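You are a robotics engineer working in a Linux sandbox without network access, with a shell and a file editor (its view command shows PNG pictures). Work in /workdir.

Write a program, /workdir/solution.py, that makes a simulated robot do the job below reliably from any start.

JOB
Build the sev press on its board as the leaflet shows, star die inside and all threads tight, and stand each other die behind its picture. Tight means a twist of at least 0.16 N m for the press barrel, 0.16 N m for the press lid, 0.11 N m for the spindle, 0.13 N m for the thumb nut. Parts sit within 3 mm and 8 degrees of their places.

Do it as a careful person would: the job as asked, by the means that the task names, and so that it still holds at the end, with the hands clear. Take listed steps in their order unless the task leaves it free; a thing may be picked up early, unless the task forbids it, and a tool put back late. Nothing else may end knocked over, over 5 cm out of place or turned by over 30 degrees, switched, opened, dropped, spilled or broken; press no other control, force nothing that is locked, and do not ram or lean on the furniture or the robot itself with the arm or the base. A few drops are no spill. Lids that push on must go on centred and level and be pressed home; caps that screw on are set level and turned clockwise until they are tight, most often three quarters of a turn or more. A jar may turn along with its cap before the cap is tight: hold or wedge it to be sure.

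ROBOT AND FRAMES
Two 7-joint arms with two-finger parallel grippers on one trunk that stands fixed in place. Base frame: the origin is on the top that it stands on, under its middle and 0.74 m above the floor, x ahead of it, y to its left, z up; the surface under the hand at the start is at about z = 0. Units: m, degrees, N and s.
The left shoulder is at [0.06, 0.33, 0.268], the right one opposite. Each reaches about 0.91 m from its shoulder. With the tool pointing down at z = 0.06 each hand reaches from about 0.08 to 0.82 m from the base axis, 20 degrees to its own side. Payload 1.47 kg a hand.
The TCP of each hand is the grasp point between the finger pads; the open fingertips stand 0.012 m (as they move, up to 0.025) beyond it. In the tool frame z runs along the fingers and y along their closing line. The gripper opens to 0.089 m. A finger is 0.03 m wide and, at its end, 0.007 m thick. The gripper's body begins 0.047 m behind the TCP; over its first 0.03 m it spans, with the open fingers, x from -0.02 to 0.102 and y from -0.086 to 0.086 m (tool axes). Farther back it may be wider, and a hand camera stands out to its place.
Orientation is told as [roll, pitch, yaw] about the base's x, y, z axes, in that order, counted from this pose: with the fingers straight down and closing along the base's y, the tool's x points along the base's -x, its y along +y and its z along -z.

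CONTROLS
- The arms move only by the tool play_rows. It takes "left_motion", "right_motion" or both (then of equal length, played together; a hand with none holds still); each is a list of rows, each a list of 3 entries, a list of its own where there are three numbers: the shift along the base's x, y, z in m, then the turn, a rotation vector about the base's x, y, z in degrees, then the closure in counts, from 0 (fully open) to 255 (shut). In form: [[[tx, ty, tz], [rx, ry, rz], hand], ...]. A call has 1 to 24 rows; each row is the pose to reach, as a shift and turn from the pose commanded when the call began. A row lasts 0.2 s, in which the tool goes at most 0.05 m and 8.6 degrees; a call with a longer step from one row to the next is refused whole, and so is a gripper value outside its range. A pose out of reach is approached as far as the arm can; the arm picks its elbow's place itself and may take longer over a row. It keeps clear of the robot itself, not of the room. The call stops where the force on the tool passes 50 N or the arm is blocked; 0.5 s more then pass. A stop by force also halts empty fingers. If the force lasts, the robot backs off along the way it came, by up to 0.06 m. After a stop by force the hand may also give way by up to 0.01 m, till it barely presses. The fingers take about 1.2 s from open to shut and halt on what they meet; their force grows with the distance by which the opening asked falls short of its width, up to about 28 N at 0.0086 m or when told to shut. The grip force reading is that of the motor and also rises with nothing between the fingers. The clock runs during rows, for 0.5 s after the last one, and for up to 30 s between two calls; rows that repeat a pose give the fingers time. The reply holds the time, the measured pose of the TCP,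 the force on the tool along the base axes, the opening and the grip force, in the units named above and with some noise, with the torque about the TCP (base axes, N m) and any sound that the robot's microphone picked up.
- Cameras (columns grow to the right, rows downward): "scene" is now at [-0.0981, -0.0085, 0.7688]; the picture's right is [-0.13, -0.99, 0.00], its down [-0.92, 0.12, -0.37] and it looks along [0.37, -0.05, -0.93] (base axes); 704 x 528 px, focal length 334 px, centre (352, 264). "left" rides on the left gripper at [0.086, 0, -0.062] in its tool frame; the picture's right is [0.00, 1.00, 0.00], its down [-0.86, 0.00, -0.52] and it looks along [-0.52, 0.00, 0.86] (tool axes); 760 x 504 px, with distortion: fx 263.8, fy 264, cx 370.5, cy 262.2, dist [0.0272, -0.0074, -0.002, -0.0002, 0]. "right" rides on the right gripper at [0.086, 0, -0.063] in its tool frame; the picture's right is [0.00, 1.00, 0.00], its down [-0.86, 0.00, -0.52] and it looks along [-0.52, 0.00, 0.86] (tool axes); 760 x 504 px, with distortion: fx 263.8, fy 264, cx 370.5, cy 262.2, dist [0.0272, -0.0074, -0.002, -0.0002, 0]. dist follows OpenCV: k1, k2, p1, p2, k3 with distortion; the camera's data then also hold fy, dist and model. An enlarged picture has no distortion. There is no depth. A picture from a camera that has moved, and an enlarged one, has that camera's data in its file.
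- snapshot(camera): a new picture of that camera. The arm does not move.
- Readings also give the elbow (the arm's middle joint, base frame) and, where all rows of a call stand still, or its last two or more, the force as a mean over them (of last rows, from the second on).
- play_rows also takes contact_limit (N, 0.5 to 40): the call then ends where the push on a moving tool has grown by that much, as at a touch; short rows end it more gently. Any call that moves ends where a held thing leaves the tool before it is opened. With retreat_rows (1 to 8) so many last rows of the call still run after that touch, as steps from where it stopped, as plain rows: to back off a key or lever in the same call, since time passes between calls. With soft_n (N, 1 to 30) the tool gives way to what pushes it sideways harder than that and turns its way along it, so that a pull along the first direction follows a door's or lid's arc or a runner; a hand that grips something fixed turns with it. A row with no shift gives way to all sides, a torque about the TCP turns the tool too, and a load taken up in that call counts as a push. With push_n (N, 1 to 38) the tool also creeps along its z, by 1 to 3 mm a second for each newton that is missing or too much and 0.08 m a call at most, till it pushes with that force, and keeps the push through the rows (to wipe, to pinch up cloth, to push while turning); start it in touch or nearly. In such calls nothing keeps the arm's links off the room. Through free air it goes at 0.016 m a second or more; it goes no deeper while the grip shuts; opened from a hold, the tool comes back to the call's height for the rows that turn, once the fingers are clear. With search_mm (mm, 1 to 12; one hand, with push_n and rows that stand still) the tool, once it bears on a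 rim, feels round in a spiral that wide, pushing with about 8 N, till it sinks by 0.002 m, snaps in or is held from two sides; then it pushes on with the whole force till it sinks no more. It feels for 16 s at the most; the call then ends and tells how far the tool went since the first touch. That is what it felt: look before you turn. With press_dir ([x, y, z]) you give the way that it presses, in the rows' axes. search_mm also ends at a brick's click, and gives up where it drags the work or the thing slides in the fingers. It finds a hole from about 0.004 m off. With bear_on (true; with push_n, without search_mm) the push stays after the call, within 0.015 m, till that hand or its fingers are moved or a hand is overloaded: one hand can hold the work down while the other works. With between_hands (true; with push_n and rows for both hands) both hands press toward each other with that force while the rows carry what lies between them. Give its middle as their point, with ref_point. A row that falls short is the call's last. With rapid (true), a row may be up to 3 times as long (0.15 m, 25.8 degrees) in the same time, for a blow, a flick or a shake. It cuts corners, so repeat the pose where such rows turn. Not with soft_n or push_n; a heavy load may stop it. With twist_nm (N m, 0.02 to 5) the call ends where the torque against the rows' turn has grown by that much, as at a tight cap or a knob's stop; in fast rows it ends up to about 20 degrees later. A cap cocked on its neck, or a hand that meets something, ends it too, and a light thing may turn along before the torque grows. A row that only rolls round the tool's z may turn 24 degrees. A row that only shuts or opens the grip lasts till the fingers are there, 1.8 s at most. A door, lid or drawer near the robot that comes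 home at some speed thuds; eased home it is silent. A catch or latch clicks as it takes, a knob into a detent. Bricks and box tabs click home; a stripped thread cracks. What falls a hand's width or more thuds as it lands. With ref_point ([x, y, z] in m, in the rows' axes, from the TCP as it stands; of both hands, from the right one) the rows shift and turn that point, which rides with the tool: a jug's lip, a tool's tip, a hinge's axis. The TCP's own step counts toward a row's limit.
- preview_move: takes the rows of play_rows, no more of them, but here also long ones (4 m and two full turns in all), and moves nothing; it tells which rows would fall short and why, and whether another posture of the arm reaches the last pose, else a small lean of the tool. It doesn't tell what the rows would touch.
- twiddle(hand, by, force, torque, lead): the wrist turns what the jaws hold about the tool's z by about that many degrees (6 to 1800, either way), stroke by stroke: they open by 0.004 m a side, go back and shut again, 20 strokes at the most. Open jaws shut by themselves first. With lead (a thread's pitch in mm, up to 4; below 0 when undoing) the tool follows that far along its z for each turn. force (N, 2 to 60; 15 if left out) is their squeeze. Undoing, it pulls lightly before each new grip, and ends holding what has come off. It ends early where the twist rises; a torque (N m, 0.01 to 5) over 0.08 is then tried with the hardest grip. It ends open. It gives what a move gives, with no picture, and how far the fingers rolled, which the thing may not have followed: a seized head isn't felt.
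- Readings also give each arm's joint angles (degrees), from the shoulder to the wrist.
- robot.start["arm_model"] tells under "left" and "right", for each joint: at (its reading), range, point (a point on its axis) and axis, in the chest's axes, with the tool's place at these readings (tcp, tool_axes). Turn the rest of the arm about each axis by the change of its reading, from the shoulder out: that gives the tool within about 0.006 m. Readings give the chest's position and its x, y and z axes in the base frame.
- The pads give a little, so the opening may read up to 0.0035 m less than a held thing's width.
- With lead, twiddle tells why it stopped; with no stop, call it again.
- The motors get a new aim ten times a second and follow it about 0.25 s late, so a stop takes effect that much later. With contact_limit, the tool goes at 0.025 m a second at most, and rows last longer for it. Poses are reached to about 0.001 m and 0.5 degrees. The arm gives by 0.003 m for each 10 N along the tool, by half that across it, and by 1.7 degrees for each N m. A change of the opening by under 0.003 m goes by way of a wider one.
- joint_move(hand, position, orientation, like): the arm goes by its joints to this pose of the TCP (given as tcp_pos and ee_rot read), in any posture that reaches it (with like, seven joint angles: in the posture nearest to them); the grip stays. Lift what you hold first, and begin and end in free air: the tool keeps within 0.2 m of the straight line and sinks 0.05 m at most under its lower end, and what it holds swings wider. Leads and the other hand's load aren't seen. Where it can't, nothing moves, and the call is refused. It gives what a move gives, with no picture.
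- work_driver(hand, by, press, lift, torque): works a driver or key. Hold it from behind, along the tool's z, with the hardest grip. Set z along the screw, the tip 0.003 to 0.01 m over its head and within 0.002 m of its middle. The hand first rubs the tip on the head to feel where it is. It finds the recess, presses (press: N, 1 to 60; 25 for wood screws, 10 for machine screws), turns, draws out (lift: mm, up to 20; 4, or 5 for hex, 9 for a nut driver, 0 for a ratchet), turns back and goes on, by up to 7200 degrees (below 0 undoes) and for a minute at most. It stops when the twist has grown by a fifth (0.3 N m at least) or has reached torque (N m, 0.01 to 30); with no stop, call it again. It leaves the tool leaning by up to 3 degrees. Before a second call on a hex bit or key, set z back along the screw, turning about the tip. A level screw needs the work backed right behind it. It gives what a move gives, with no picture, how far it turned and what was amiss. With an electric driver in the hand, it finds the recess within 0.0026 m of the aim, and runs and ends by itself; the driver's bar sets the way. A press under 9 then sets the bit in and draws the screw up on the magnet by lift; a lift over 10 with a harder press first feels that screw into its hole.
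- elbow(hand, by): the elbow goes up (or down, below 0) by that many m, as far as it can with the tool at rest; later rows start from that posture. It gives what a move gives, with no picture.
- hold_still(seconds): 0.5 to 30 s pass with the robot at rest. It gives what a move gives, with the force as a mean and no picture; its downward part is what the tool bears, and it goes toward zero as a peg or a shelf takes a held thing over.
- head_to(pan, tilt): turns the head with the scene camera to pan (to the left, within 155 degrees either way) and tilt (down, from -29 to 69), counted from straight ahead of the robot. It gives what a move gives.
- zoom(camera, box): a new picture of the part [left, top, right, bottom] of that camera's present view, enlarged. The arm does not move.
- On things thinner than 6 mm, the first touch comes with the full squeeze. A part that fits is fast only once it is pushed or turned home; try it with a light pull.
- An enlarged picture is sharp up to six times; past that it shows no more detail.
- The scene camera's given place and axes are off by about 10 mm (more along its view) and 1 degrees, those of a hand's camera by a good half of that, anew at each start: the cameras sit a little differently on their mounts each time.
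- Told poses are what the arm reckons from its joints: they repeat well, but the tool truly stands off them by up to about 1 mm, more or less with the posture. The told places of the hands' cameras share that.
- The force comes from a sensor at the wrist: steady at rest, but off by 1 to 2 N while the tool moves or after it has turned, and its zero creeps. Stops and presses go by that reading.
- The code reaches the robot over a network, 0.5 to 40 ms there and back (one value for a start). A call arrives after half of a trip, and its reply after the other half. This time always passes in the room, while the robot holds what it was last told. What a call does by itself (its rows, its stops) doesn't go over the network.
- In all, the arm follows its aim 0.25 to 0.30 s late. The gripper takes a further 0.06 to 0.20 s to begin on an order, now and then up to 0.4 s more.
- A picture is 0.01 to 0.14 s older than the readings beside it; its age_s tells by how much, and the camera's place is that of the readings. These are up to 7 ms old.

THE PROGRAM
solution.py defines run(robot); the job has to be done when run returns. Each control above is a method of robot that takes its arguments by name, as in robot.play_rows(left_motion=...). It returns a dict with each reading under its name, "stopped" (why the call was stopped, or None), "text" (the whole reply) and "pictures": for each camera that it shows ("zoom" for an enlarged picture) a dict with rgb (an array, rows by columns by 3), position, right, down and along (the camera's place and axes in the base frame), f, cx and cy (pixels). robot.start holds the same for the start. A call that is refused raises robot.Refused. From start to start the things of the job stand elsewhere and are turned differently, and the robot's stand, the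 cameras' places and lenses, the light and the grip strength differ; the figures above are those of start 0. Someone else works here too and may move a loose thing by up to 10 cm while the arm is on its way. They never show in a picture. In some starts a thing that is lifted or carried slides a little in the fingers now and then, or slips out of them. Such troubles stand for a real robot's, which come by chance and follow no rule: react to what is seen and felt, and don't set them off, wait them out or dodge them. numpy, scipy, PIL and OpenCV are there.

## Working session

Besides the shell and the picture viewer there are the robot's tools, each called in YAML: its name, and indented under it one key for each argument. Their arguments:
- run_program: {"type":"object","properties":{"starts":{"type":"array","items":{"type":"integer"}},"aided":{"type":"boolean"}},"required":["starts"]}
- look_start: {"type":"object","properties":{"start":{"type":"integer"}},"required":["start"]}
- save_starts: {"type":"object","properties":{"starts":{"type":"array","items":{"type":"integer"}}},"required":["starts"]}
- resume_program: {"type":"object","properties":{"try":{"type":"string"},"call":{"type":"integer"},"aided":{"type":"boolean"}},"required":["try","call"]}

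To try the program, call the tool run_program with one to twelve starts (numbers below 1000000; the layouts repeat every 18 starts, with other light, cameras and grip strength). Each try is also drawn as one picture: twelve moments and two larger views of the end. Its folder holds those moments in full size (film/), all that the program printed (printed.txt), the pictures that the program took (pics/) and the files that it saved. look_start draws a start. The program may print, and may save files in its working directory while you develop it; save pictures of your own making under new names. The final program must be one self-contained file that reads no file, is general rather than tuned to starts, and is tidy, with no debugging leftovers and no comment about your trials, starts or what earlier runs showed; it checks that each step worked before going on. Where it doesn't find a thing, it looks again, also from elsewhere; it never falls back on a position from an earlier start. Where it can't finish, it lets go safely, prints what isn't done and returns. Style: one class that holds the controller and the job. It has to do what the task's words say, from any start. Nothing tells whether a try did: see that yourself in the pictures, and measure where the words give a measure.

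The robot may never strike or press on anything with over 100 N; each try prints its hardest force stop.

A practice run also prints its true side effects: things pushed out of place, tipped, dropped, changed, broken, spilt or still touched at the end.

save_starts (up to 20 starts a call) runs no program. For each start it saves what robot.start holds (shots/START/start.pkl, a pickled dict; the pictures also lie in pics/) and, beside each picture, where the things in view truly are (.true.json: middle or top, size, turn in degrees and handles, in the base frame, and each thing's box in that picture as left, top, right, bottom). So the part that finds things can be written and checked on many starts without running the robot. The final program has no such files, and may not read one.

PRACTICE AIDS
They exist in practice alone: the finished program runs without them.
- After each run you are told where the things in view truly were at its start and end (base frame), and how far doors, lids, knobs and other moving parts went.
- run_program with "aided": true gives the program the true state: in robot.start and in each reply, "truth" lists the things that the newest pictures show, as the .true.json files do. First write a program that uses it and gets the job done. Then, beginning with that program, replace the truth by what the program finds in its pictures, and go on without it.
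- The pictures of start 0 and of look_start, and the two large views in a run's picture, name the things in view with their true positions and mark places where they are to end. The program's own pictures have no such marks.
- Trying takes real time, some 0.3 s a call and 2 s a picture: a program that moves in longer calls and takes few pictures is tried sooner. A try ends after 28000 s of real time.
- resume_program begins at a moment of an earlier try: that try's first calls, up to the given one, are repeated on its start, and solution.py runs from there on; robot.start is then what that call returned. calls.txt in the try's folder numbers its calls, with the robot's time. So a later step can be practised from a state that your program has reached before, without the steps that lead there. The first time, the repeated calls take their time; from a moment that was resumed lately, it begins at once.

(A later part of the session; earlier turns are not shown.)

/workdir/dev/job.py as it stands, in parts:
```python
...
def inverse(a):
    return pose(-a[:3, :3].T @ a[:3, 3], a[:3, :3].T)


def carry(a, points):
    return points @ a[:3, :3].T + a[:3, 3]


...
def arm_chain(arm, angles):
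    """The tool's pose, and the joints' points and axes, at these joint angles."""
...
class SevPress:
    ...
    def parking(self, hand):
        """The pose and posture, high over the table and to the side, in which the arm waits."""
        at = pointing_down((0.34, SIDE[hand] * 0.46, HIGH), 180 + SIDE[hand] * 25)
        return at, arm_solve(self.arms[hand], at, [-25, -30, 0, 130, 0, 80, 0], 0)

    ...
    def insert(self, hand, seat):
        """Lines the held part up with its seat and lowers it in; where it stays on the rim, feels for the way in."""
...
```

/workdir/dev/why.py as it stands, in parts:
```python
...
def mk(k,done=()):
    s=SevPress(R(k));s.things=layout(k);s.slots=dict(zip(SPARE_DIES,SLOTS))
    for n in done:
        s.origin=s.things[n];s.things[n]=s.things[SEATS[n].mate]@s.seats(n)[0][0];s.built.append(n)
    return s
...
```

```bash
cd /workdir; sed -n 251,450p src/f_job.py; cat dev/harness.py dev/full.py dev/drops.py dev/why.py dev/st.sh dev/sh.sh
```

```text
        enough = SEATS[name].rest + (4 if name in DROPPED_IN else 2.5 if name == "spindle" else 1.8)
        if self.height(hand, seat) > enough and name != "piston":
            self.check_hold(hand)
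        return self.height(hand, seat) <= enough or (name in SPARE_DIES and self.in_slot(hand))

    def insert(self, hand, seat):
        """Lines the held part up with its seat and lowers it in; where it stays on the rim, feels for the way in."""
        name = self.held[hand][0]
        mate, _, entry, rest, _ = SEATS[name]
        for _ in range(3):
            for height in (12, 3):
                self.check_hold(hand)
                if mate != "board" or height < 12:
                    self.locate(hand, "board" if name == "cross handle" else mate, 0.002)
                if self.steer(hand, self.over(hand, seat, entry + height), contact_limit=5):
                    break
            self.steer(hand, self.over(hand, seat, rest - (0 if name in DROPPED_IN else 2)), length=0.002, contact_limit=4)
            if self.is_in(hand, seat):
                return
            if name not in DROPPED_IN:
                self.play(hand, [self.aim[hand]] * 3, push_n=6, search_mm=2.5, press_dir=[0, 0, -1])
                if self.is_in(hand, seat):
                    return
            self.lift(hand, max(entry + 15 - self.height(hand, seat), 12) * MM, length=0.005)
        raise LookupError(f"the {name} doesn't go in")

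    def twist(self, hand):
        """The twist about the tool's axis that resists a clockwise turn."""
        return self.readings[hand + "_ft_torque"][2]

    def centre_on(self, hand, name, height):
        """Brings the open fingers to their place on a part that stands so many mm over its seat."""
        self.grip(hand, GRIPS[name].leaving * MM)
        self.locate(hand, "board", 0.004)
        seat = self.things[name]
        self.things[name] = shift(z=height * MM) @ seat
        place = self.grasps(name)[0][:3, 3]
        self.things[name] = seat
        at = self.sighting(hand, name, shift(z=height * MM) @ seat)
        self.steer(hand, pointing_down(place if at is None else np.r_[at[:2, 3], place[2]], tool_yaw(self.aim[hand])), contact_limit=6)

    def screw(self, hand, name):
        """Runs a part that is set on its thread down to its seat. Tells whether it stopped there, and not before."""
        pitch, rolled = THREADS[name].pitch, 0
        whole = SEATS[name].rest / pitch * 360
        for _ in range(8):
            reply = self.call("twiddle", hand=hand, by=min(whole + 400 - rolled, 1080), force=20, torque=0.08, lead=pitch)
            self.aim[hand] = self.tool(hand)
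            rolled += reply["fingers rolled"]
            self.centre_on(hand, name, max(0, 0.95 * whole - rolled) / 360 * pitch)
            if reply["stopped"] and rolled > 0.8 * whole:
                return True
            if rolled > whole + 300:
                break
        return False

    def unscrew(self, hand, name):
        """Takes off a part that didn't run down its thread as it should."""
        pitch = THREADS[name].pitch
        for _ in range(3):
            reply = self.call("twiddle", hand=hand, by=-1080, force=20, lead=-pitch)
            if reply["stopped"]:
                break
        self.aim[hand] = self.tool(hand)
        self.grip(hand, 0)
        if not self.grips(hand, name) or self.move(hand, shift(z=0.03) @ self.aim[hand], length=0.005, contact_limit=6):
            raise RuntimeError(f"the {name} neither runs down its thread nor comes off")

    def tighten(self, hand, name):
        """Turns a part on in small steps, till the twist is well over what counts as tight or rises no more."""
        thread, zero, twists = THREADS[name], self.twist(hand), [0, 0]
        self.grip(hand, 0)
        if thread.tight > 0.15:
            self.move(hand, shift(z=-0.001) @ self.aim[hand])
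        while len(twists) < 36 and max(twists) < thread.goal:
            self.play(hand, [self.aim[hand] @ turn("z", 1.5)] * 3)
            twists.append(self.twist(hand) - zero)
            if len(twists) > 12 and max(twists[-8:]) <= max(twists[:-8]) and sorted(twists)[-2] > thread.tight:
                break
        if max(twists) < thread.goal and sorted(twists)[-2] < thread.tight:
            raise RuntimeError(f"the {name} doesn't get tight")

    def sighting(self, camera, name, seat):
        """The pose of a part that should be at this seat, or None if it doesn't show there."""
        view = self.look_at(camera, name, seat)
        right = view["camera"][:3, 0] * [1, 1, 0]
        plane = np.c_[right, UP, np.cross(right, UP)]
        at, share = self.measure(view, name, seat, 0.003, 0, slack_of((0.7, 0.7, 3), (1, 1, 3)), plane)
        return at if share > FOUND else None

    def sits(self, camera, name):
        """Whether a part is seen where it was meant to go. The height of thin ones shows poorly."""
        at = self.sighting(camera, name, self.things[name])
        if at is None:
            return False
        step = step_between(self.things[name], at)
        return (np.linalg.norm(step[:2]) < 0.003 and np.degrees(np.linalg.norm(step[3:5])) < 5
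                and abs(step[2]) < (0.008 if name in SPARE_DIES or name == "spindle" else 0.003))

    def read_square(self, hand):
        """Measures how the square on the spindle is turned."""
        at = self.things["spindle"]
        view = self.look(hand, at[:3, 3] + 0.088 * UP, 0.014)
        best = []
        for yaw in range(0, 90, 10):
            edges = visible_edges(view, SQUARE, at @ turn("z", yaw), view["hands"])
            fit, _ = fit_edges([(view, edges)], search_edges(view, edges, at @ turn("z", yaw), 0.001, 5), at @ turn("z", yaw), RESTING)
            best.append((edge_score(view, moved(fit, edges), np.zeros((1, 3)), edge_field(view, 1.5))[0], yaw_of(fit)))
        self.things["spindle"] = pose(at[:3, 3]) @ turn("z", max(best)[1])

    def fit(self, name):
        """Takes a part, puts it in its place and checks it there."""
        hand = self.take(name)
        seat = self.bring(hand)
        self.insert(hand, seat)
        hold = self.held.pop(hand)
        self.things[name], self.carrier[name] = self.things[SEATS[name].mate] @ seat, SEATS[name].mate
        if name in THREADS:
            if not self.screw(hand, name):
                self.unscrew(hand, name)
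                self.held[hand] = hold
                del self.things[name], self.carrier[name]
                raise LookupError(f"the {name} didn't take its thread")
            self.tighten(hand, name)
        self.grip(hand, GRIPS[name].leaving * MM)
        self.lift(hand, 0.045, length=0.01)
        self.locate(hand, "board", 0.005)
        if not self.sits(hand, name):
            raise RuntimeError(f"the {name} doesn't sit in its place")
        if name == "spindle":
            self.locate(hand, name, 0.002)
            self.read_square(hand)

    def let_go(self):
        """Puts back what a hand still holds, and takes fingers that are shut or low away from the work."""
        for hand in HANDS:
            if hand in self.held:
                name, within = self.held[hand]
                at, carrier = self.origin[name]
                if self.grips(hand, name):
                    self.move(hand, shift(z=0.03) @ self.aim[hand], length=0.005, contact_limit=6)
                    tools = [at @ turn("z", yaw) @ inverse(within) for yaw in ([0] if name in SPARE_DIES else range(0, 360, 90))]
                    number = self.travel([(hand, shift(z=0.05) @ tool, [tool]) for tool in tools])
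                    self.steer(hand, shift(z=-0.001) @ tools[number or 0], contact_limit=4)
                    at = pose(at[:3, 3], (tools[number or 0] @ within)[:3, :3])
                self.things[name] = at
                self.carrier.update({name: carrier} if carrier else {})
                del self.held[hand]
            if self.aim[hand][2, 3] < 0.3:
                self.grip(hand, self.opening(hand) + 0.012)
                self.lift(hand, 0.06)

    def persist(self, step, *arguments):
        """Does a step, and begins it again where a part was missed, lost or wouldn't go in."""
        for _ in range(5):
            try:
                return step(*arguments)
            except LookupError as trouble:
                reason = trouble
                self.let_go()
        raise RuntimeError(reason)

    def build(self):
        self.prepare()
        self.persist(self.draw_out)
        for name in SPARE_DIES + PRESS:
            try:
                self.persist(self.fit, name)
                self.built.append(name)
            except RuntimeError as trouble:
                if name in PRESS:
                    raise
                print(f"Going on without the {name}: {trouble}.")
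                self.let_go()

    def inspect(self):
        """The parts that were put in place and should show there from above, but don't."""
        self.locate("scene", "board", 0.005)
        return [name for name in self.built if name in SPARE_DIES + PRESS[-2:] and not self.sits("scene", name)]

    def work(self):
        """Does the job as far as it can be done, takes the hands away and tells what is left."""
        troubles = RuntimeError, LookupError, self.robot.Refused
        try:
            self.build()
        except troubles as trouble:
            print(f"Stopped: {trouble}.")
        for step in (self.let_go, lambda: self.park("left"), lambda: self.park("right")):
            with contextlib.suppress(*troubles):
                step()
        for name in self.inspect() if self.built else ():
            print(f"The {name} doesn't show in its place any more.")
        left = [name for name in SPARE_DIES + PRESS if name not in self.built]
        print("Not fitted: " + ", ".join(left) + "." if left else "The press is built and the dies stand in their slots.")


def run(robot):
    SevPress(robot).work()
import sys,os,time,pickle,functools,traceback,glob
import numpy as np,cv2
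import job
from job import *
np.set_printoptions(precision=4,suppress=True,linewidth=200)
def ps(a):
    a=np.asarray(a);z=a[:3,2]
    return '(%.1f %.1f %.1f y%.1f t%.1f,%.1f)'%(*(a[:3,3]*1000),yaw_of(a),*np.degrees(np.arcsin(np.clip(z[:2],-1,1))))
def fmt(x):
    if isinstance(x,np.ndarray): return ps(x) if x.shape==(4,4) else (str(x) if x.size<8 else '..')
    if isinstance(x,dict): return 'v%s'%x.get('id') if 'rgb' in x else '{..}'
    if isinstance(x,(list,tuple)): return '['+' '.join(fmt(y) for y in x[:4])+(' +%d'%(len(x)-4) if len(x)>4 else '')+']'
    if isinstance(x,(float,np.floating)): return '%.4g'%x
    return str(x)
def rundir(r): return glob.glob('/workdir/runs/%03d_*'%r)[0] if isinstance(r,int) else '/workdir/runs/%03d_start%d'%tuple(r)
def angle_between(a,b): return np.degrees(np.arccos(np.clip(a@b,-1,1)))
job.print=lambda *a:log('PRINT',*a)
class Proxy:
    def __init__(s,r,n=0): s._r=r;s.n=n;s.h='left';s.start=r.start;s.Refused=r.Refused
    def __getattr__(s,k):
        def f(**kw):
            s.n+=1
            try: r=getattr(s._r,k)(**kw)
            except s.Refused as e: log(f'  #{s.n} {k} REFUSED {e}');raise
            if k in('zoom','snapshot'): return r
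            if k=='preview_move':
                if 'every row' not in r['text']: log(f'  #{s.n} preview',r['text'][:130])
                return r
            h=kw.get('hand') or ('left' if 'left_motion' in kw else 'right' if 'right_motion' in kw else getattr(s,'h','left'));s.h=h
            o={a:b for a,b in kw.items() if not a.endswith('_motion') and a not in('hand','like','position','orientation')}
            m=kw.get(h+'_motion');extra=[l for l in r['text'].split('\n') if not l.startswith(('clock','left_','right_','chest','head pan','left joints allow','right joints allow'))]
            log(f"  #{s.n} t{r['clock']} {k[:5]} {h[0]}{len(m) if m else ''} {o or ''} p{np.round(np.array(r[h+'_tcp_pos'])*1000,1).tolist()} r{r[h+'_ee_rot']} F{r.get(h+'_mean force',r[h+'_contact_force'])} Tz{r[h+'_ft_torque'][2]} w{r[h+'_grip_width']*1000:.1f}/{r[h+'_gripper_force']} q{[round(x) for x in r[h+'_joint angles']]}",*extra)
            return r
        return f
OUT=None;T0=time.time()
def log(*a): print(*a,file=OUT,flush=True)
QUIET={'call','arm_model','tool','angles','opening','solids','play','move','lift','grip','hand_skin','clearance','follow','in_reach','route','homes','occluders','look','park','go_home','rise','look_at','ranked','locate','grips','place','riders','grasps','headroom','seats','over','height','twist','steer','views_of','travel','parking','overhand','swing','sighting','persist','centre_on','feel_load','work','build'}
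STATE=['aim','closure','lens','mount','head','correction','things','held','slot','built','arms']
class Dev(SevPress):
    def __init__(s,robot,resume=None):
        global OUT;OUT=open('out.txt','w');os.makedirs('v',exist_ok=True);s.nv=0;s.depth=0
        if resume is None: SevPress.__init__(s,Proxy(robot))
        else:
            s.__dict__.update(pickle.load(open(rundir(resume[0])+'/cp_%d.pkl'%resume[1],'rb')));s.robot=Proxy(robot,resume[1])
        s.truth={t['name']:t for t in robot.start.get('truth',[])}
    def checkpoint(s,tag=''):
        d={k:v for k,v in s.__dict__.items() if k not in('robot','depth')};d['readings']={k:v for k,v in s.readings.items() if k!='pictures'}
        pickle.dump(d,open('cp_%d.pkl'%s.robot.n,'wb'));log('CHECKPOINT',s.robot.n,tag,'real %.0f'%(time.time()-T0))
    def look(s,*a,**k):
        v=SevPress.look(s,*a,**k);s.nv+=1;v['id']=s.robot.n
        for t in s.readings.get('truth',[]) or []: s.truth[t['name']]=t
        d={k:x for k,x in v.items() if k!='rgb'};d.update(things=dict(s.things),held=dict(s.held),truth=dict(s.truth))
        pickle.dump(d,open('v/%d.pkl'%v['id'],'wb'))
        return v
    def tr(s,*names):
        for n in names:
            t=s.truth.get({'board':'press board'}.get(n,n))
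            at=s.things.get(n)
            for h,(m,w) in s.held.items():
                if m==n: at=s.tool(h)@w
            log('    TRUTH',n,ps(at) if at is not None else None,t and {k:v for k,v in t.items() if k not in('name','size','box','boxes')})
    def report(s):
        for n,at in s.things.items():
            t=s.truth.get({'board':'press board','leaflet':'sev press leaflet'}.get(n,n))
            log('   ',n,ps(at),(t['centre'],t['yaw'],t['tilt'],t['foot_top_z']) if t else '')
def wrapm(name,f):
    @functools.wraps(f)
    def g(s,*a,**k):
        n0=s.robot.n;leaf=name in('measure','search','adjust')
        if not leaf: log(' '*s.depth+'>',name,*[fmt(x) for x in a],*[f'{p}={fmt(x)}' for p,x in k.items()])
        s.depth+=1
        try: r=f(s,*a,**k)
        finally: s.depth-=1
        if leaf: log(' '*s.depth+'=',name,*[fmt(x) for x in a[:3]],'->',fmt(r))
        elif r is not None: log(' '*s.depth+'<',name,fmt(r))
        return r
    return g
for name,f in list(vars(SevPress).items()):
    if callable(f) and not isinstance(f,staticmethod) and not name.startswith('_') and name not in QUIET: setattr(Dev,name,wrapm(name,f))
_detect=job.detect
def detect_logged(view,shape,*a):
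    r=_detect(view,shape,*a)
    if r and OUT and r[0]>0.4: log('      detect',fmt(view),[n for n,m in MODELS.items() if m is shape][0],fmt(r))
    return r
job.detect=detect_logged
def guarded(f):
    def g(robot):
        try: f(robot)
        except Exception: log(traceback.format_exc());print(traceback.format_exc()[-600:])
        log('real %.0f'%(time.time()-T0))
    return g
def loadview(run,i):
    d=rundir(run);v=pickle.load(open(f'{d}/v/{i}.pkl','rb'))
    ids=sorted(int(os.path.basename(p)[:-4]) for p in glob.glob(d+'/v/*.pkl'));pics=sorted(glob.glob(d+'/pics/*_zoom.png'),key=lambda p:int(os.path.basename(p).split('_')[0]))
    v['rgb']=cv2.imread(pics[ids.index(i)-len(ids)])[...,::-1].copy();return v
import sys; sys.path.insert(0,'/workdir/dev')
from harness import *
class Full(Dev):
    def prepare(s):
        Dev.prepare(s);s.report();s.checkpoint('prepared')
    def take(s,name):
        h=Dev.take(s,name);s.tr(name);return h
    def check_hold(s,h):
        w=s.held[h][1];SevPress.check_hold(s,h)
        if s.held[h][1] is not w: log('    SLID',s.held[h][0],np.round(step_between(w,s.held[h][1])*[1000,1000,1000,57,57,57],1))
    def insert(s,hand,seat):
        n=s.held[hand][0];s.tr(n);Dev.insert(s,hand,seat);log('    height',round(s.height(hand,seat),1))
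    def fit(s,name):
        try: Dev.fit(s,name)
        except Exception as e:
            log('TROUBLE',name,repr(e));log(traceback.format_exc() if type(e) not in(LookupError,RuntimeError) else '');s.checkpoint('trouble')
            for c in (s.robot.h,'scene'): s.look(c)
            s.tr(name);raise
        s.tr(name,'board');s.built.append(name);s.checkpoint(name);s.built.pop()
    def build(s):
        try: SevPress.build(s)
        except Exception:
            log(traceback.format_exc());s.checkpoint('failed');raise
@guarded
def run(robot):
    s=Full(robot);s.work();s.look('scene');s.tr(*s.truth)
import sys; sys.path.insert(0,'/workdir/dev')
from harness import *
class D(Dev):
    def shots(s,hand,point,radius,height,tag):
        used=[]
        for wish in (0,90):
            yaws=[y for y in sorted(range(-150,151,30),key=lambda y:abs(abs(y)-wish)) if all(abs(wrap(y-u))>=80 for u in used)]
            opts=[(h,pointing_down(np.r_[point[:2],height],easy_yaw(h,point)+y)@shift(x=0.0),[]) for h in (hand,HANDS[1-HANDS.index(hand)]) for y in yaws]
            n=s.travel(opts,0.088)
            if n is None: continue
            used.append(yaws[n%len(yaws)]);v=s.look(opts[n][0],np.array(point),radius);log('SHOT',tag,v['id'])
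@guarded
def run(robot):
    me=int(os.getcwd().split('start')[-1]);rng=np.random.default_rng(me)
    s=D(robot);s.prepare();s.checkpoint('prepared')
    names=list(rng.permutation(SPARE_DIES))[:2]+['star die','spindle']+list(rng.permutation(LOOSE))
    for name in names:
        name=str(name)
        try:
            hand=s.take(name);origin=s.origin[name][0][:3,3]
            h=rng.uniform(0.0,0.1);k=rng.uniform(-1,1,2)*(10 if name in SPARE_DIES+('star die','spindle') else 25)
            s.move(hand,shift(z=h+0.01)@s.aim[hand]@turn('y',k[0])@turn('x',k[1]),rest=0)
            s.held.pop(hand);s.grip(hand,(GRIPS[name].width+14)*MM);s.lift(hand,0.06);s.call('hold_still',seconds=3)
            s.move(hand,pointing_down(s.aim[hand][:3,3],tool_yaw(s.aim[hand])))
            s.checkpoint('dropped '+name)
            s.shots(hand,origin,0.14,0.2,name+' wide');s.look('scene')
            t=s.truth[name];log('DROP',name,'h%.0f'%(h*1000),np.round(np.array(t['centre'])-origin,3),t['centre'],t['yaw'],t['tilt'],t['foot_top_z'])
            s.shots(hand,t['centre'],MODELS[name]['radius']+0.02,0.15,name+' near')
            t=s.truth[name];s.things[name]=pose(t['centre']-MODELS[name]['middle'])
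        except Exception: log(traceback.format_exc());s.held.clear();s.grip(s.robot.h,0.08);s.lift(s.robot.h,0.05)
import sys;sys.path.insert(0,'/workdir/dev')
from harness import *
from layouts import layout
class R:
    Refused=Exception
    def __init__(s,k): s.start=pickle.load(open(f'/workdir/shots/{k}/start.pkl','rb'))
def mk(k,done=()):
    s=SevPress(R(k));s.things=layout(k);s.slots=dict(zip(SPARE_DIES,SLOTS))
    for n in done:
        s.origin=s.things[n];s.things[n]=s.things[SEATS[n].mate]@s.seats(n)[0][0];s.built.append(n)
    return s
if __name__=='__main__':
    k=int(sys.argv[1]);name=sys.argv[2];leans=eval(sys.argv[3]) if len(sys.argv)>3 else [0]
    order=list(SPARE_DIES)+list(PRESS)
    s=mk(k,order[:order.index(name)] if name not in SPARE_DIES else ())
    at=s.things[name];print(ps(at))
    for n,a in s.things.items():
        d=np.linalg.norm(a[:2,3]-at[:2,3])
        if d<0.2: print('  ',n,ps(a),round(d*1000))
    for hand in HANDS:
      if np.linalg.norm(from_shoulder(hand,at[:3,3]))>0.3: continue
      for lean in leans:
        for tool in s.grasps(name,lean):
            solids=s.solids(without=[name,'board','die holder','parts holder',*set(PRESS)&set(s.built)])
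            room=s.clearance(s.hand_skin(hand,GRIPS[name].coming*MM,bare=True),[tool,shift(z=.03)@tool],solids)
            target=shift(z=max(s.headroom(name,tool)+0.03,0.14-tool[2,3]))@tool
            rs=[s.route(hand,GRIPS[name].coming*MM,*st,target,[tool]) is not None for st in (s.parking(hand),s.overhand(hand,tool,1),s.overhand(hand,tool,-1))]
            print(hand,lean,'off %.0f'%wrap(tool_yaw(tool)-easy_yaw(hand,tool[:3,3])),'room %.1f'%(room*1000),rs)
#!/bin/bash
for d in /workdir/runs/$(printf %03d $1)_*; do echo "== $(basename $d) $(grep 'TROUBLE\|CHECKPOINT.*\(trouble\|failed\)\|PRINT\|^[A-Za-z]*Error\|^real\|REFUSED\|out of reach,' $d/out.txt | sed 's/CHECKPOINT//; s/ real [0-9]*$//; s/press //; s/ die//; s/PRINT The is built.*/DONE/; s/TROUBLE //; s/LookupError//; s/.*out of reach,.*/short/; s/.*REFUSED.*/refused/; s/ out of the fingers//' | uniq -c | sed 's/^ *1 //; s/^ *//' | tr '\n' ';')"; done
#!/bin/bash
# short log
sed 's/ q\[[^]]*\]//; s/.foot_top_z.://; s/.centre.://; s/.tilt.:/t/; s/.yaw.:/y/; s/play_ //; s/ -> \[/ /; s/measure \(v[0-9]* [a-z ]*\) ([^)]*)/\1/; s/stopped in row/STOP/; s/, /,/g; s/-0\.0\b/0/g; s/\b0\.0\b/0/g' "$@" | grep -v ' travel\|> check_hold\|> steer\|> place\|< steer' | cut -c1-${W:-170}
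```

```bash
cd /workdir; cat dev/lytest.py dev/dropset.py dev/lyshow.py dev/ov.py dev/layouts.py; cat > /tmp/g.py <<'E'
import sys;sys.path.insert(0,'/workdir/dev')
from why import *
s=mk(0);h='left';at,q=s.parking(h);t,p,a=arm_chain(s.arms[h],q)
print(q);print((carry(inverse(t),p)*1000).round(0));print((a@t[:3,:3]).round(2))
E
cd dev; ./build.sh; python /tmp/g.py
```

```text
import sys;sys.path.insert(0,'/workdir/dev')
from dropset import *
from why import R
import multiprocessing as mp
def tilt(at,name):
    t=angle_between(at[:3,2],UP);return t
def one(c):
    cv2.setNumThreads(1)
    s=SevPress(R(0));vs=[loadview(c['run'],i) for i in c['ids']];s.things=dict(vs[0]['things']);s.things.pop(c['name'],None);s.things.update({o['name']:pose(o['centre']-MODELS[o['name']]['middle'])@(turn('z',o['yaw']) if o['name']=='cross handle' else np.eye(4)) for o in cases() if o['run']==c['run'] and o['ids'][0]<c['ids'][0]});s.body=COLUMNS+placed(turn('z',pickle.load(open(f"/workdir/shots/{c['run'][1]}/start.pkl",'rb'))['head pan, tilt'][0]),MAST)
    t0=time.time();pts=[p for v in vs for p in s.strays(v,c['name'])];pt=min(pts,key=lambda p:np.linalg.norm(p-c['centre'])) if pts else None
    share,at=s.search_lying(vs,c['name'],pt) if pts else (0,None)
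    txt='%2d %-14s d%3.0f true tilt %3.0f'%(c['run'][1],c['name'],np.linalg.norm((c['centre']-c['origin'])[:2])*1000,c['tilt'])
    if at is None: return txt+' none',None,0
    e=(carry(at,MODELS[c['name']]['middle'])-c['centre'])*1000;t=tilt(at,c['name'])
    tt=abs(90-c['tilt']) if c['name'] in SPARE_DIES else c['tilt']
    if MODELS[c['name']]['tilts']==90: t,tt=min(t,180-t),min(tt,180-tt)
    ok=np.linalg.norm(e)<3 and abs(t-tt)<4
    return txt+' pt%.0f'%(1000*np.linalg.norm((pt-c['centre'])[:2]))+' share %.2f err %s dtilt %.0f %.0fs %s'%(share,np.round(e,1),t-tt,time.time()-t0,'' if ok else 'BAD'),at,share
if __name__=='__main__':
    cs=[c for c in cases() if all(inside(v:=loadview(c['run'],i),project(v,c['centre']),35) for i in c['ids']) if len(sys.argv)<3 or any(a in '%d %s'%(c['run'][1],c['name']) for a in sys.argv[2:])]
    with mp.Pool(os.cpu_count()) as p: rs=p.map(one,cs,1)
    pickle.dump((cs,rs),open('/tmp/ly.pkl','wb'))
    for r in rs:
        if sys.argv[1]=='all' or 'BAD' in r[0] or 'none' in r[0]: print(r[0])
    print('good shares',sorted(round(float(r[2]),2) for r in rs if not('BAD' in r[0] or 'none' in r[0]))[:12],len(rs))
import sys,re;sys.path.insert(0,'/workdir/dev')
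from ov import *
def cases():
    out=[]
    for st in (2,5,11,12,14,15):
        ids=[]
        for l in open(rundir((29,st))+'/out.txt'):
            if l.startswith('SHOT'): ids.append(int(l.split()[-1]))
            m=re.match(r'DROP ([a-z ]+) h\d+ \[(.*?)\] (\[.*?\]) (\S+) (\S+)',l)
            if m:
                c=np.array(eval(m[3]));out.append(dict(run=(29,st),name=m[1],centre=c,origin=c-np.array(m[2].split(),float),yaw=float(m[4]),tilt=float(m[5]),ids=ids));ids=[]
    return out
def crop(v,c,r):
    p=project(v,c);h=r/pixel_size(v,c)
    M=np.array([[1,0,-p[0]+1.5*h],[0,1,-p[1]+h]])*(100/h)
    return cv2.warpAffine((255*(v['rgb']/255.)**0.8).astype(np.uint8),M,(300,200),flags=cv2.INTER_CUBIC)
if __name__=='__main__':
    ims=[]
    for c in cases():
        if c['tilt']>5 and inside(v:=loadview(c['run'],c['ids'][0]),project(v,c['centre'])):
            im=crop(v,c['centre'],MODELS[c['name']]['radius']+0.015);cv2.putText(im,'%d %s %d'%(c['run'][1],c['name'],c['tilt']),(3,15),0,0.5,(255,255,0),1);ims.append(im)
    sheet(ims,cols=6,w=276)
import sys;sys.path.insert(0,'/workdir/dev')
from dropset import *
cs,rs=pickle.load(open('/tmp/ly.pkl','rb'));ims=[]
for c,r in zip(cs,rs):
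    if any(a in '%d %s'%(c['run'][1],c['name']) for a in sys.argv[1:]):
        for i in c['ids']:
            v=loadview(c['run'],i);rad=MODELS[c['name']]['radius']+0.008;im=crop(v,c['centre'],rad);p=project(v,c['centre']);h=rad/pixel_size(v,c['centre'])
            if r[1] is not None:
                e=moved(r[1],visible_edges(v,MODELS[c['name']],r[1],[]))
                for q in (project(v,e[:,:3])-p)*100/h+[150,100]: cv2.circle(im,(int(q[0]),int(q[1])),1,(255,0,255),-1)
            cv2.putText(im,'%d %s'%(c['run'][1],c['name']),(3,15),0,0.5,(255,255,0),1);ims.append(im)
sheet(ims,cols=6,w=300)
import sys,re;sys.path.insert(0,'/workdir/dev')
from harness import *
def occ(v,name):
    sol=COLUMNS+MAST+v['hands']
    for n,at in v['things'].items():
        if n!=name: sol+=placed(at,MODELS[n]['solids'])
    for h,(n,w) in v['held'].items():
        if n!=name and 'tool' in v: sol+=placed(v['tool']@w,MODELS[n]['solids'])
    return sol
def draw(v,items,gamma=0.8):
    im=(255*(v['rgb']/255.)**gamma).astype(np.uint8).copy()
    for name,at in items:
        e=moved(at,visible_edges(v,MODELS[name],at,occ(v,name)))
        if not len(e): continue
        gap,_=match_edges(v,e,1.6*tolerance(v,at[:3,3]));ok=np.abs(np.nan_to_num(gap,nan=99))<tolerance(v,at[:3,3])
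        for p,o in zip(project(v,e[:,:3]),ok): cv2.circle(im,(int(p[0]*16),int(p[1]*16)),28,(0,255,0) if o else (255,0,255),-1,cv2.LINE_AA,4)
    cv2.putText(im,str(v['id']),(5,25),0,0.9,(255,255,0),2)
    return im
def sheet(ims,out='pics/o.png',cols=3,w=506):
    ims=[cv2.resize(i,(w,w*2//3),interpolation=cv2.INTER_AREA) for i in ims]
    ims+=[np.zeros_like(ims[0])]*(-len(ims)%cols)
    cv2.imwrite('/workdir/'+out,np.vstack([np.hstack(ims[i:i+cols]) for i in range(0,len(ims),cols)])[...,::-1])
def parse(t):
    x,y,z,yaw,tx,ty=map(float,re.findall(r'-?[\d.]+',t))
    return shift(x*MM,y*MM,z*MM)@turn('y',tx)@turn('x',-ty)@turn('z',yaw)
def results(run):
    R={}
    for l in open(rundir(run)+'/out.txt'):
        m=re.search(r'= measure v(\d+) ([a-z ]+) \(.*-> \[(\(.*?\))',l)
        if m: R.setdefault(int(m[1]),{})[m[2]]=parse(m[3])
    return R
if __name__=='__main__':
    run=eval(sys.argv[1]);R=results(run)
    ids=list(map(int,sys.argv[2:]))
    sheet([draw(loadview(run,i),R.get(i,{}).items()) for i in ids],cols=2 if len(ids)<=4 else 3,w=700 if len(ids)<=4 else 506)
import sys,json,glob;sys.path.insert(0,'/workdir/dev')
from harness import *
NM={'press board':'board','sev press leaflet':'leaflet'}
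def layout(k):
    T={}
    for f in glob.glob(f'/workdir/shots/{k}/pics/*.true.json'):
        j=json.load(open(f));j=j if isinstance(j,list) else j.get('things',j.get('truth'))
        for t in j: T[NM.get(t['name'],t['name'])]=t
    th={n:shift(*t['centre'][:2])@turn('z',t['yaw']) for n,t in T.items() if n in FIXTURES+LOOSE}
    if 'die holder' in th:
        for n,y in zip(('coarse die','three hole die','fine die','ribbon die'),(-90,-30,30,90)): th[n]=th['die holder']@shift(0,y*MM,0.0294)@STANDING
        th['die holder']=th['die holder']@turn('z',90)
    if 'parts holder' in th:
        th['star die']=th['parts holder']@shift(0,-.04,.0255);th['spindle']=th['parts holder']@shift(0,.04,.012)
    return th
if __name__=='__main__':
    for k in range(18):
        th=layout(k);out=[]
        for n,at in th.items():
            if n in FIXTURES: continue
            r=[np.hypot(at[0,3]-.06,at[1,3]-y) for y in(.33,-.33)]
            if min(r)<0.215 or at[0,3]<0.16: out.append('%s(%d,%d r%d/%d)'%(n.split()[-1] if 'die' not in n[-3:] else n.split()[0],*(at[:2,3]*1000),*(np.array(r)*1000)))
        p=carry(th['board'],np.array([-.065,0,0]))
        print(k,'pocket(%d,%d)'%tuple(p[:2]*1000),*out,'MISSING' if len(th)<16 else '',[n for n in FIXTURES+LOOSE if n not in th] or '')
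    st=pickle.load(open('/workdir/shots/0/start.pkl','rb'));print(st['arm_model']['left']['range'])
[-24.9566 -32.7329   0.02   126.6394   0.0152  86.1007   0.0659]
[[-309.   -1.   82.]
 [-309.   -1.   82.]
 [-467.   -1. -164.]
 [-423.   -1. -193.]
 [ -76.   -0. -247.]
 [ -76.   -0. -247.]
 [   0.   -0. -150.]]
[[-0.    0.    1.  ]
 [ 0.   -1.    0.  ]
 [ 0.54  0.    0.84]
 [ 0.   -1.   -0.  ]
 [-1.   -0.   -0.07]
 [ 0.   -1.    0.  ]
 [ 0.    0.   -1.  ]]
```

```bash
cd /workdir; ls runs | tr '\n' ' '; echo; ls runs/028_start22 | tr '\n' ' '; grep -n "TROUBLE" -B12 runs/028_start22/out.txt | W=200 dev/sh.sh | head -30
```

```text
002_start0 003_start0 004_start0 005_start15 006_start6 007_start0 007_start3 008_start0 008_start3 009_start3 010_start3 011_start3 012_start3 013_start15 013_start3 014_start15 015_start15 016_start0 016_start6 017_start0 017_start3 018_start5 019_start0 019_start5 019_start6 019_start8 020_start0 020_start5 020_start6 020_start8 021_start1 021_start11 021_start12 021_start2 022_start1 022_start11 022_start12 022_start2 023_start3 024_start0 024_start1 024_start11 024_start12 024_start13 024_start14 024_start2 024_start4 024_start7 024_start9 025_start13 026_start13 027_start0 027_start10 027_start12 027_start13 027_start15 027_start16 027_start17 027_start3 027_start4 027_start6 027_start7 027_start9 028_start18 028_start21 028_start22 028_start23 028_start24 028_start25 028_start26 028_start28 028_start30 028_start31 028_start34 028_start35 029_start11 029_start12 029_start14 029_start15 029_start2 029_start5 
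calls.txt cp_114.pkl cp_139.pkl cp_174.pkl cp_204.pkl cp_242.pkl cp_270.pkl cp_307.pkl cp_353.pkl cp_367.pkl cp_51.pkl cp_575.pkl cp_577.pkl cp_72.pkl cp_93.pkl film film.png out.txt pics printed.txt solution.py v 595-  #357 t721.8 l2  p[340.3,459.5,350.0] r[0,-0.1,-155.0] F[-0.19,0.31,0.15] Tz0.0 w44.1/0
596-  #359 t725.7 l17  p[423.7,242.7,140.7] r[-0.3,0,-172.3] F[0.23,-0.02,-0.06] Tz0.0 w44.1/0.1
597-   < hover [left (0 0 29.5 y0 t0.1,0)]
598-   = v360 cross handle (422.7 244.4 0.3 y7.8 t0.1,0) 0.8739]
599-  #361 t728.0 l8  p[422.2,243.5,47.7] r[0.2,-0.1,-172.8] F[0.17,0.17,0.06] Tz0.01 w44.1/0.1
600-   = v362 cross handle (422.7 244.3 -0.1 y7.9 t0.1,0) 0.8899]
601-  #363 t729.7 l5  p[421.7,244.5,41.7] r[-0.3,-0.1,-172.3] F[-0.06,0.06,0.22] Tz0.0 w44.1/0.1
602-  #364 t731.5 l6 {'contact_limit': 6} p[422.3,245.2,30.2] r[0.1,0.4,-171.8] F[0.28,0.09,0.1] Tz0.01 w44.1/0.1
603-  #365 t733.0 l2  p[422.4,245.1,30.2] r[0.2,0.4,-171.8] F[0.33,0.02,0.09] Tz0.01 w22.0/27.3
604-  < seize [left (0 0 29.5 y0 t0.1,0)]
605-  = v366 cross handle (422.3 244.4 -0.1 y7.6 t0.1,0) 0.8807]
606-  #367 t735.3 l8  p[422.2,244.9,59.9] r[0.1,0.4,-171.8] F[-0.03,0.07,0.23] Tz0.0 w0.0/22.8
607:TROUBLE cross handle LookupError('the cross handle slipped out of the fingers')
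--
768-  #562 t978.5 l12  p[199.5,549.5,320.7] r[-0.4,-0.2,-90.3] F[0.67,0.16,-1.02] Tz0.0 w44.1/0.1
769-      detect v563 cross handle [0.4427 (426.9 216.1 0 y172.8 t0,0)]
770-     = search [v563] [cross handle] -> None
771-  #565 t979.9 l1  p[199.3,549.5,350.1] r[-0.3,-0.1,-90.3] F[0.3,0.3,-0.8] Tz-0.01 w44.1/0.1
772-  #566 t981.4 joint l  p[340.4,460.1,350.5] r[0,0,-155.2] F[0.2,0.2,-1.0] Tz0.01 w44.1/0.1
773-  #568 t984.4 r12  p[199.2,-549.3,320.7] r[0.3,0,89.9] F[0.76,-0.85,0.43] Tz0.01 w33.4/0.2
774-     = search [v569] [cross handle] -> None
775-  #571 t985.7 r1  p[199.7,-548.7,350.6] r[0.3,0,90.0] F[0.4,-0.3,0.8] Tz0.0 w33.4/0.1
776-  #572 t988.0 joint r  p[339.2,-459.9,350.4] r[0.1,0.2,154.9] F[0.4,-0.1,0.1] Tz-0.02 w33.4/0.1
777-  #574 t993.4 l24  p[418.7,450.2,319.8] r[-0.3,0.1,0.2] F[0.71,0.3,-1.28] Tz-0.02 w44.1/0.1
778-      detect v575 cross handle [0.662 (427.9 213.0 0 y6.0 t0,0)]
779-     = search [v575] [cross handle] -> None
780:TROUBLE cross handle RuntimeError("can't measure the cross handle")
```

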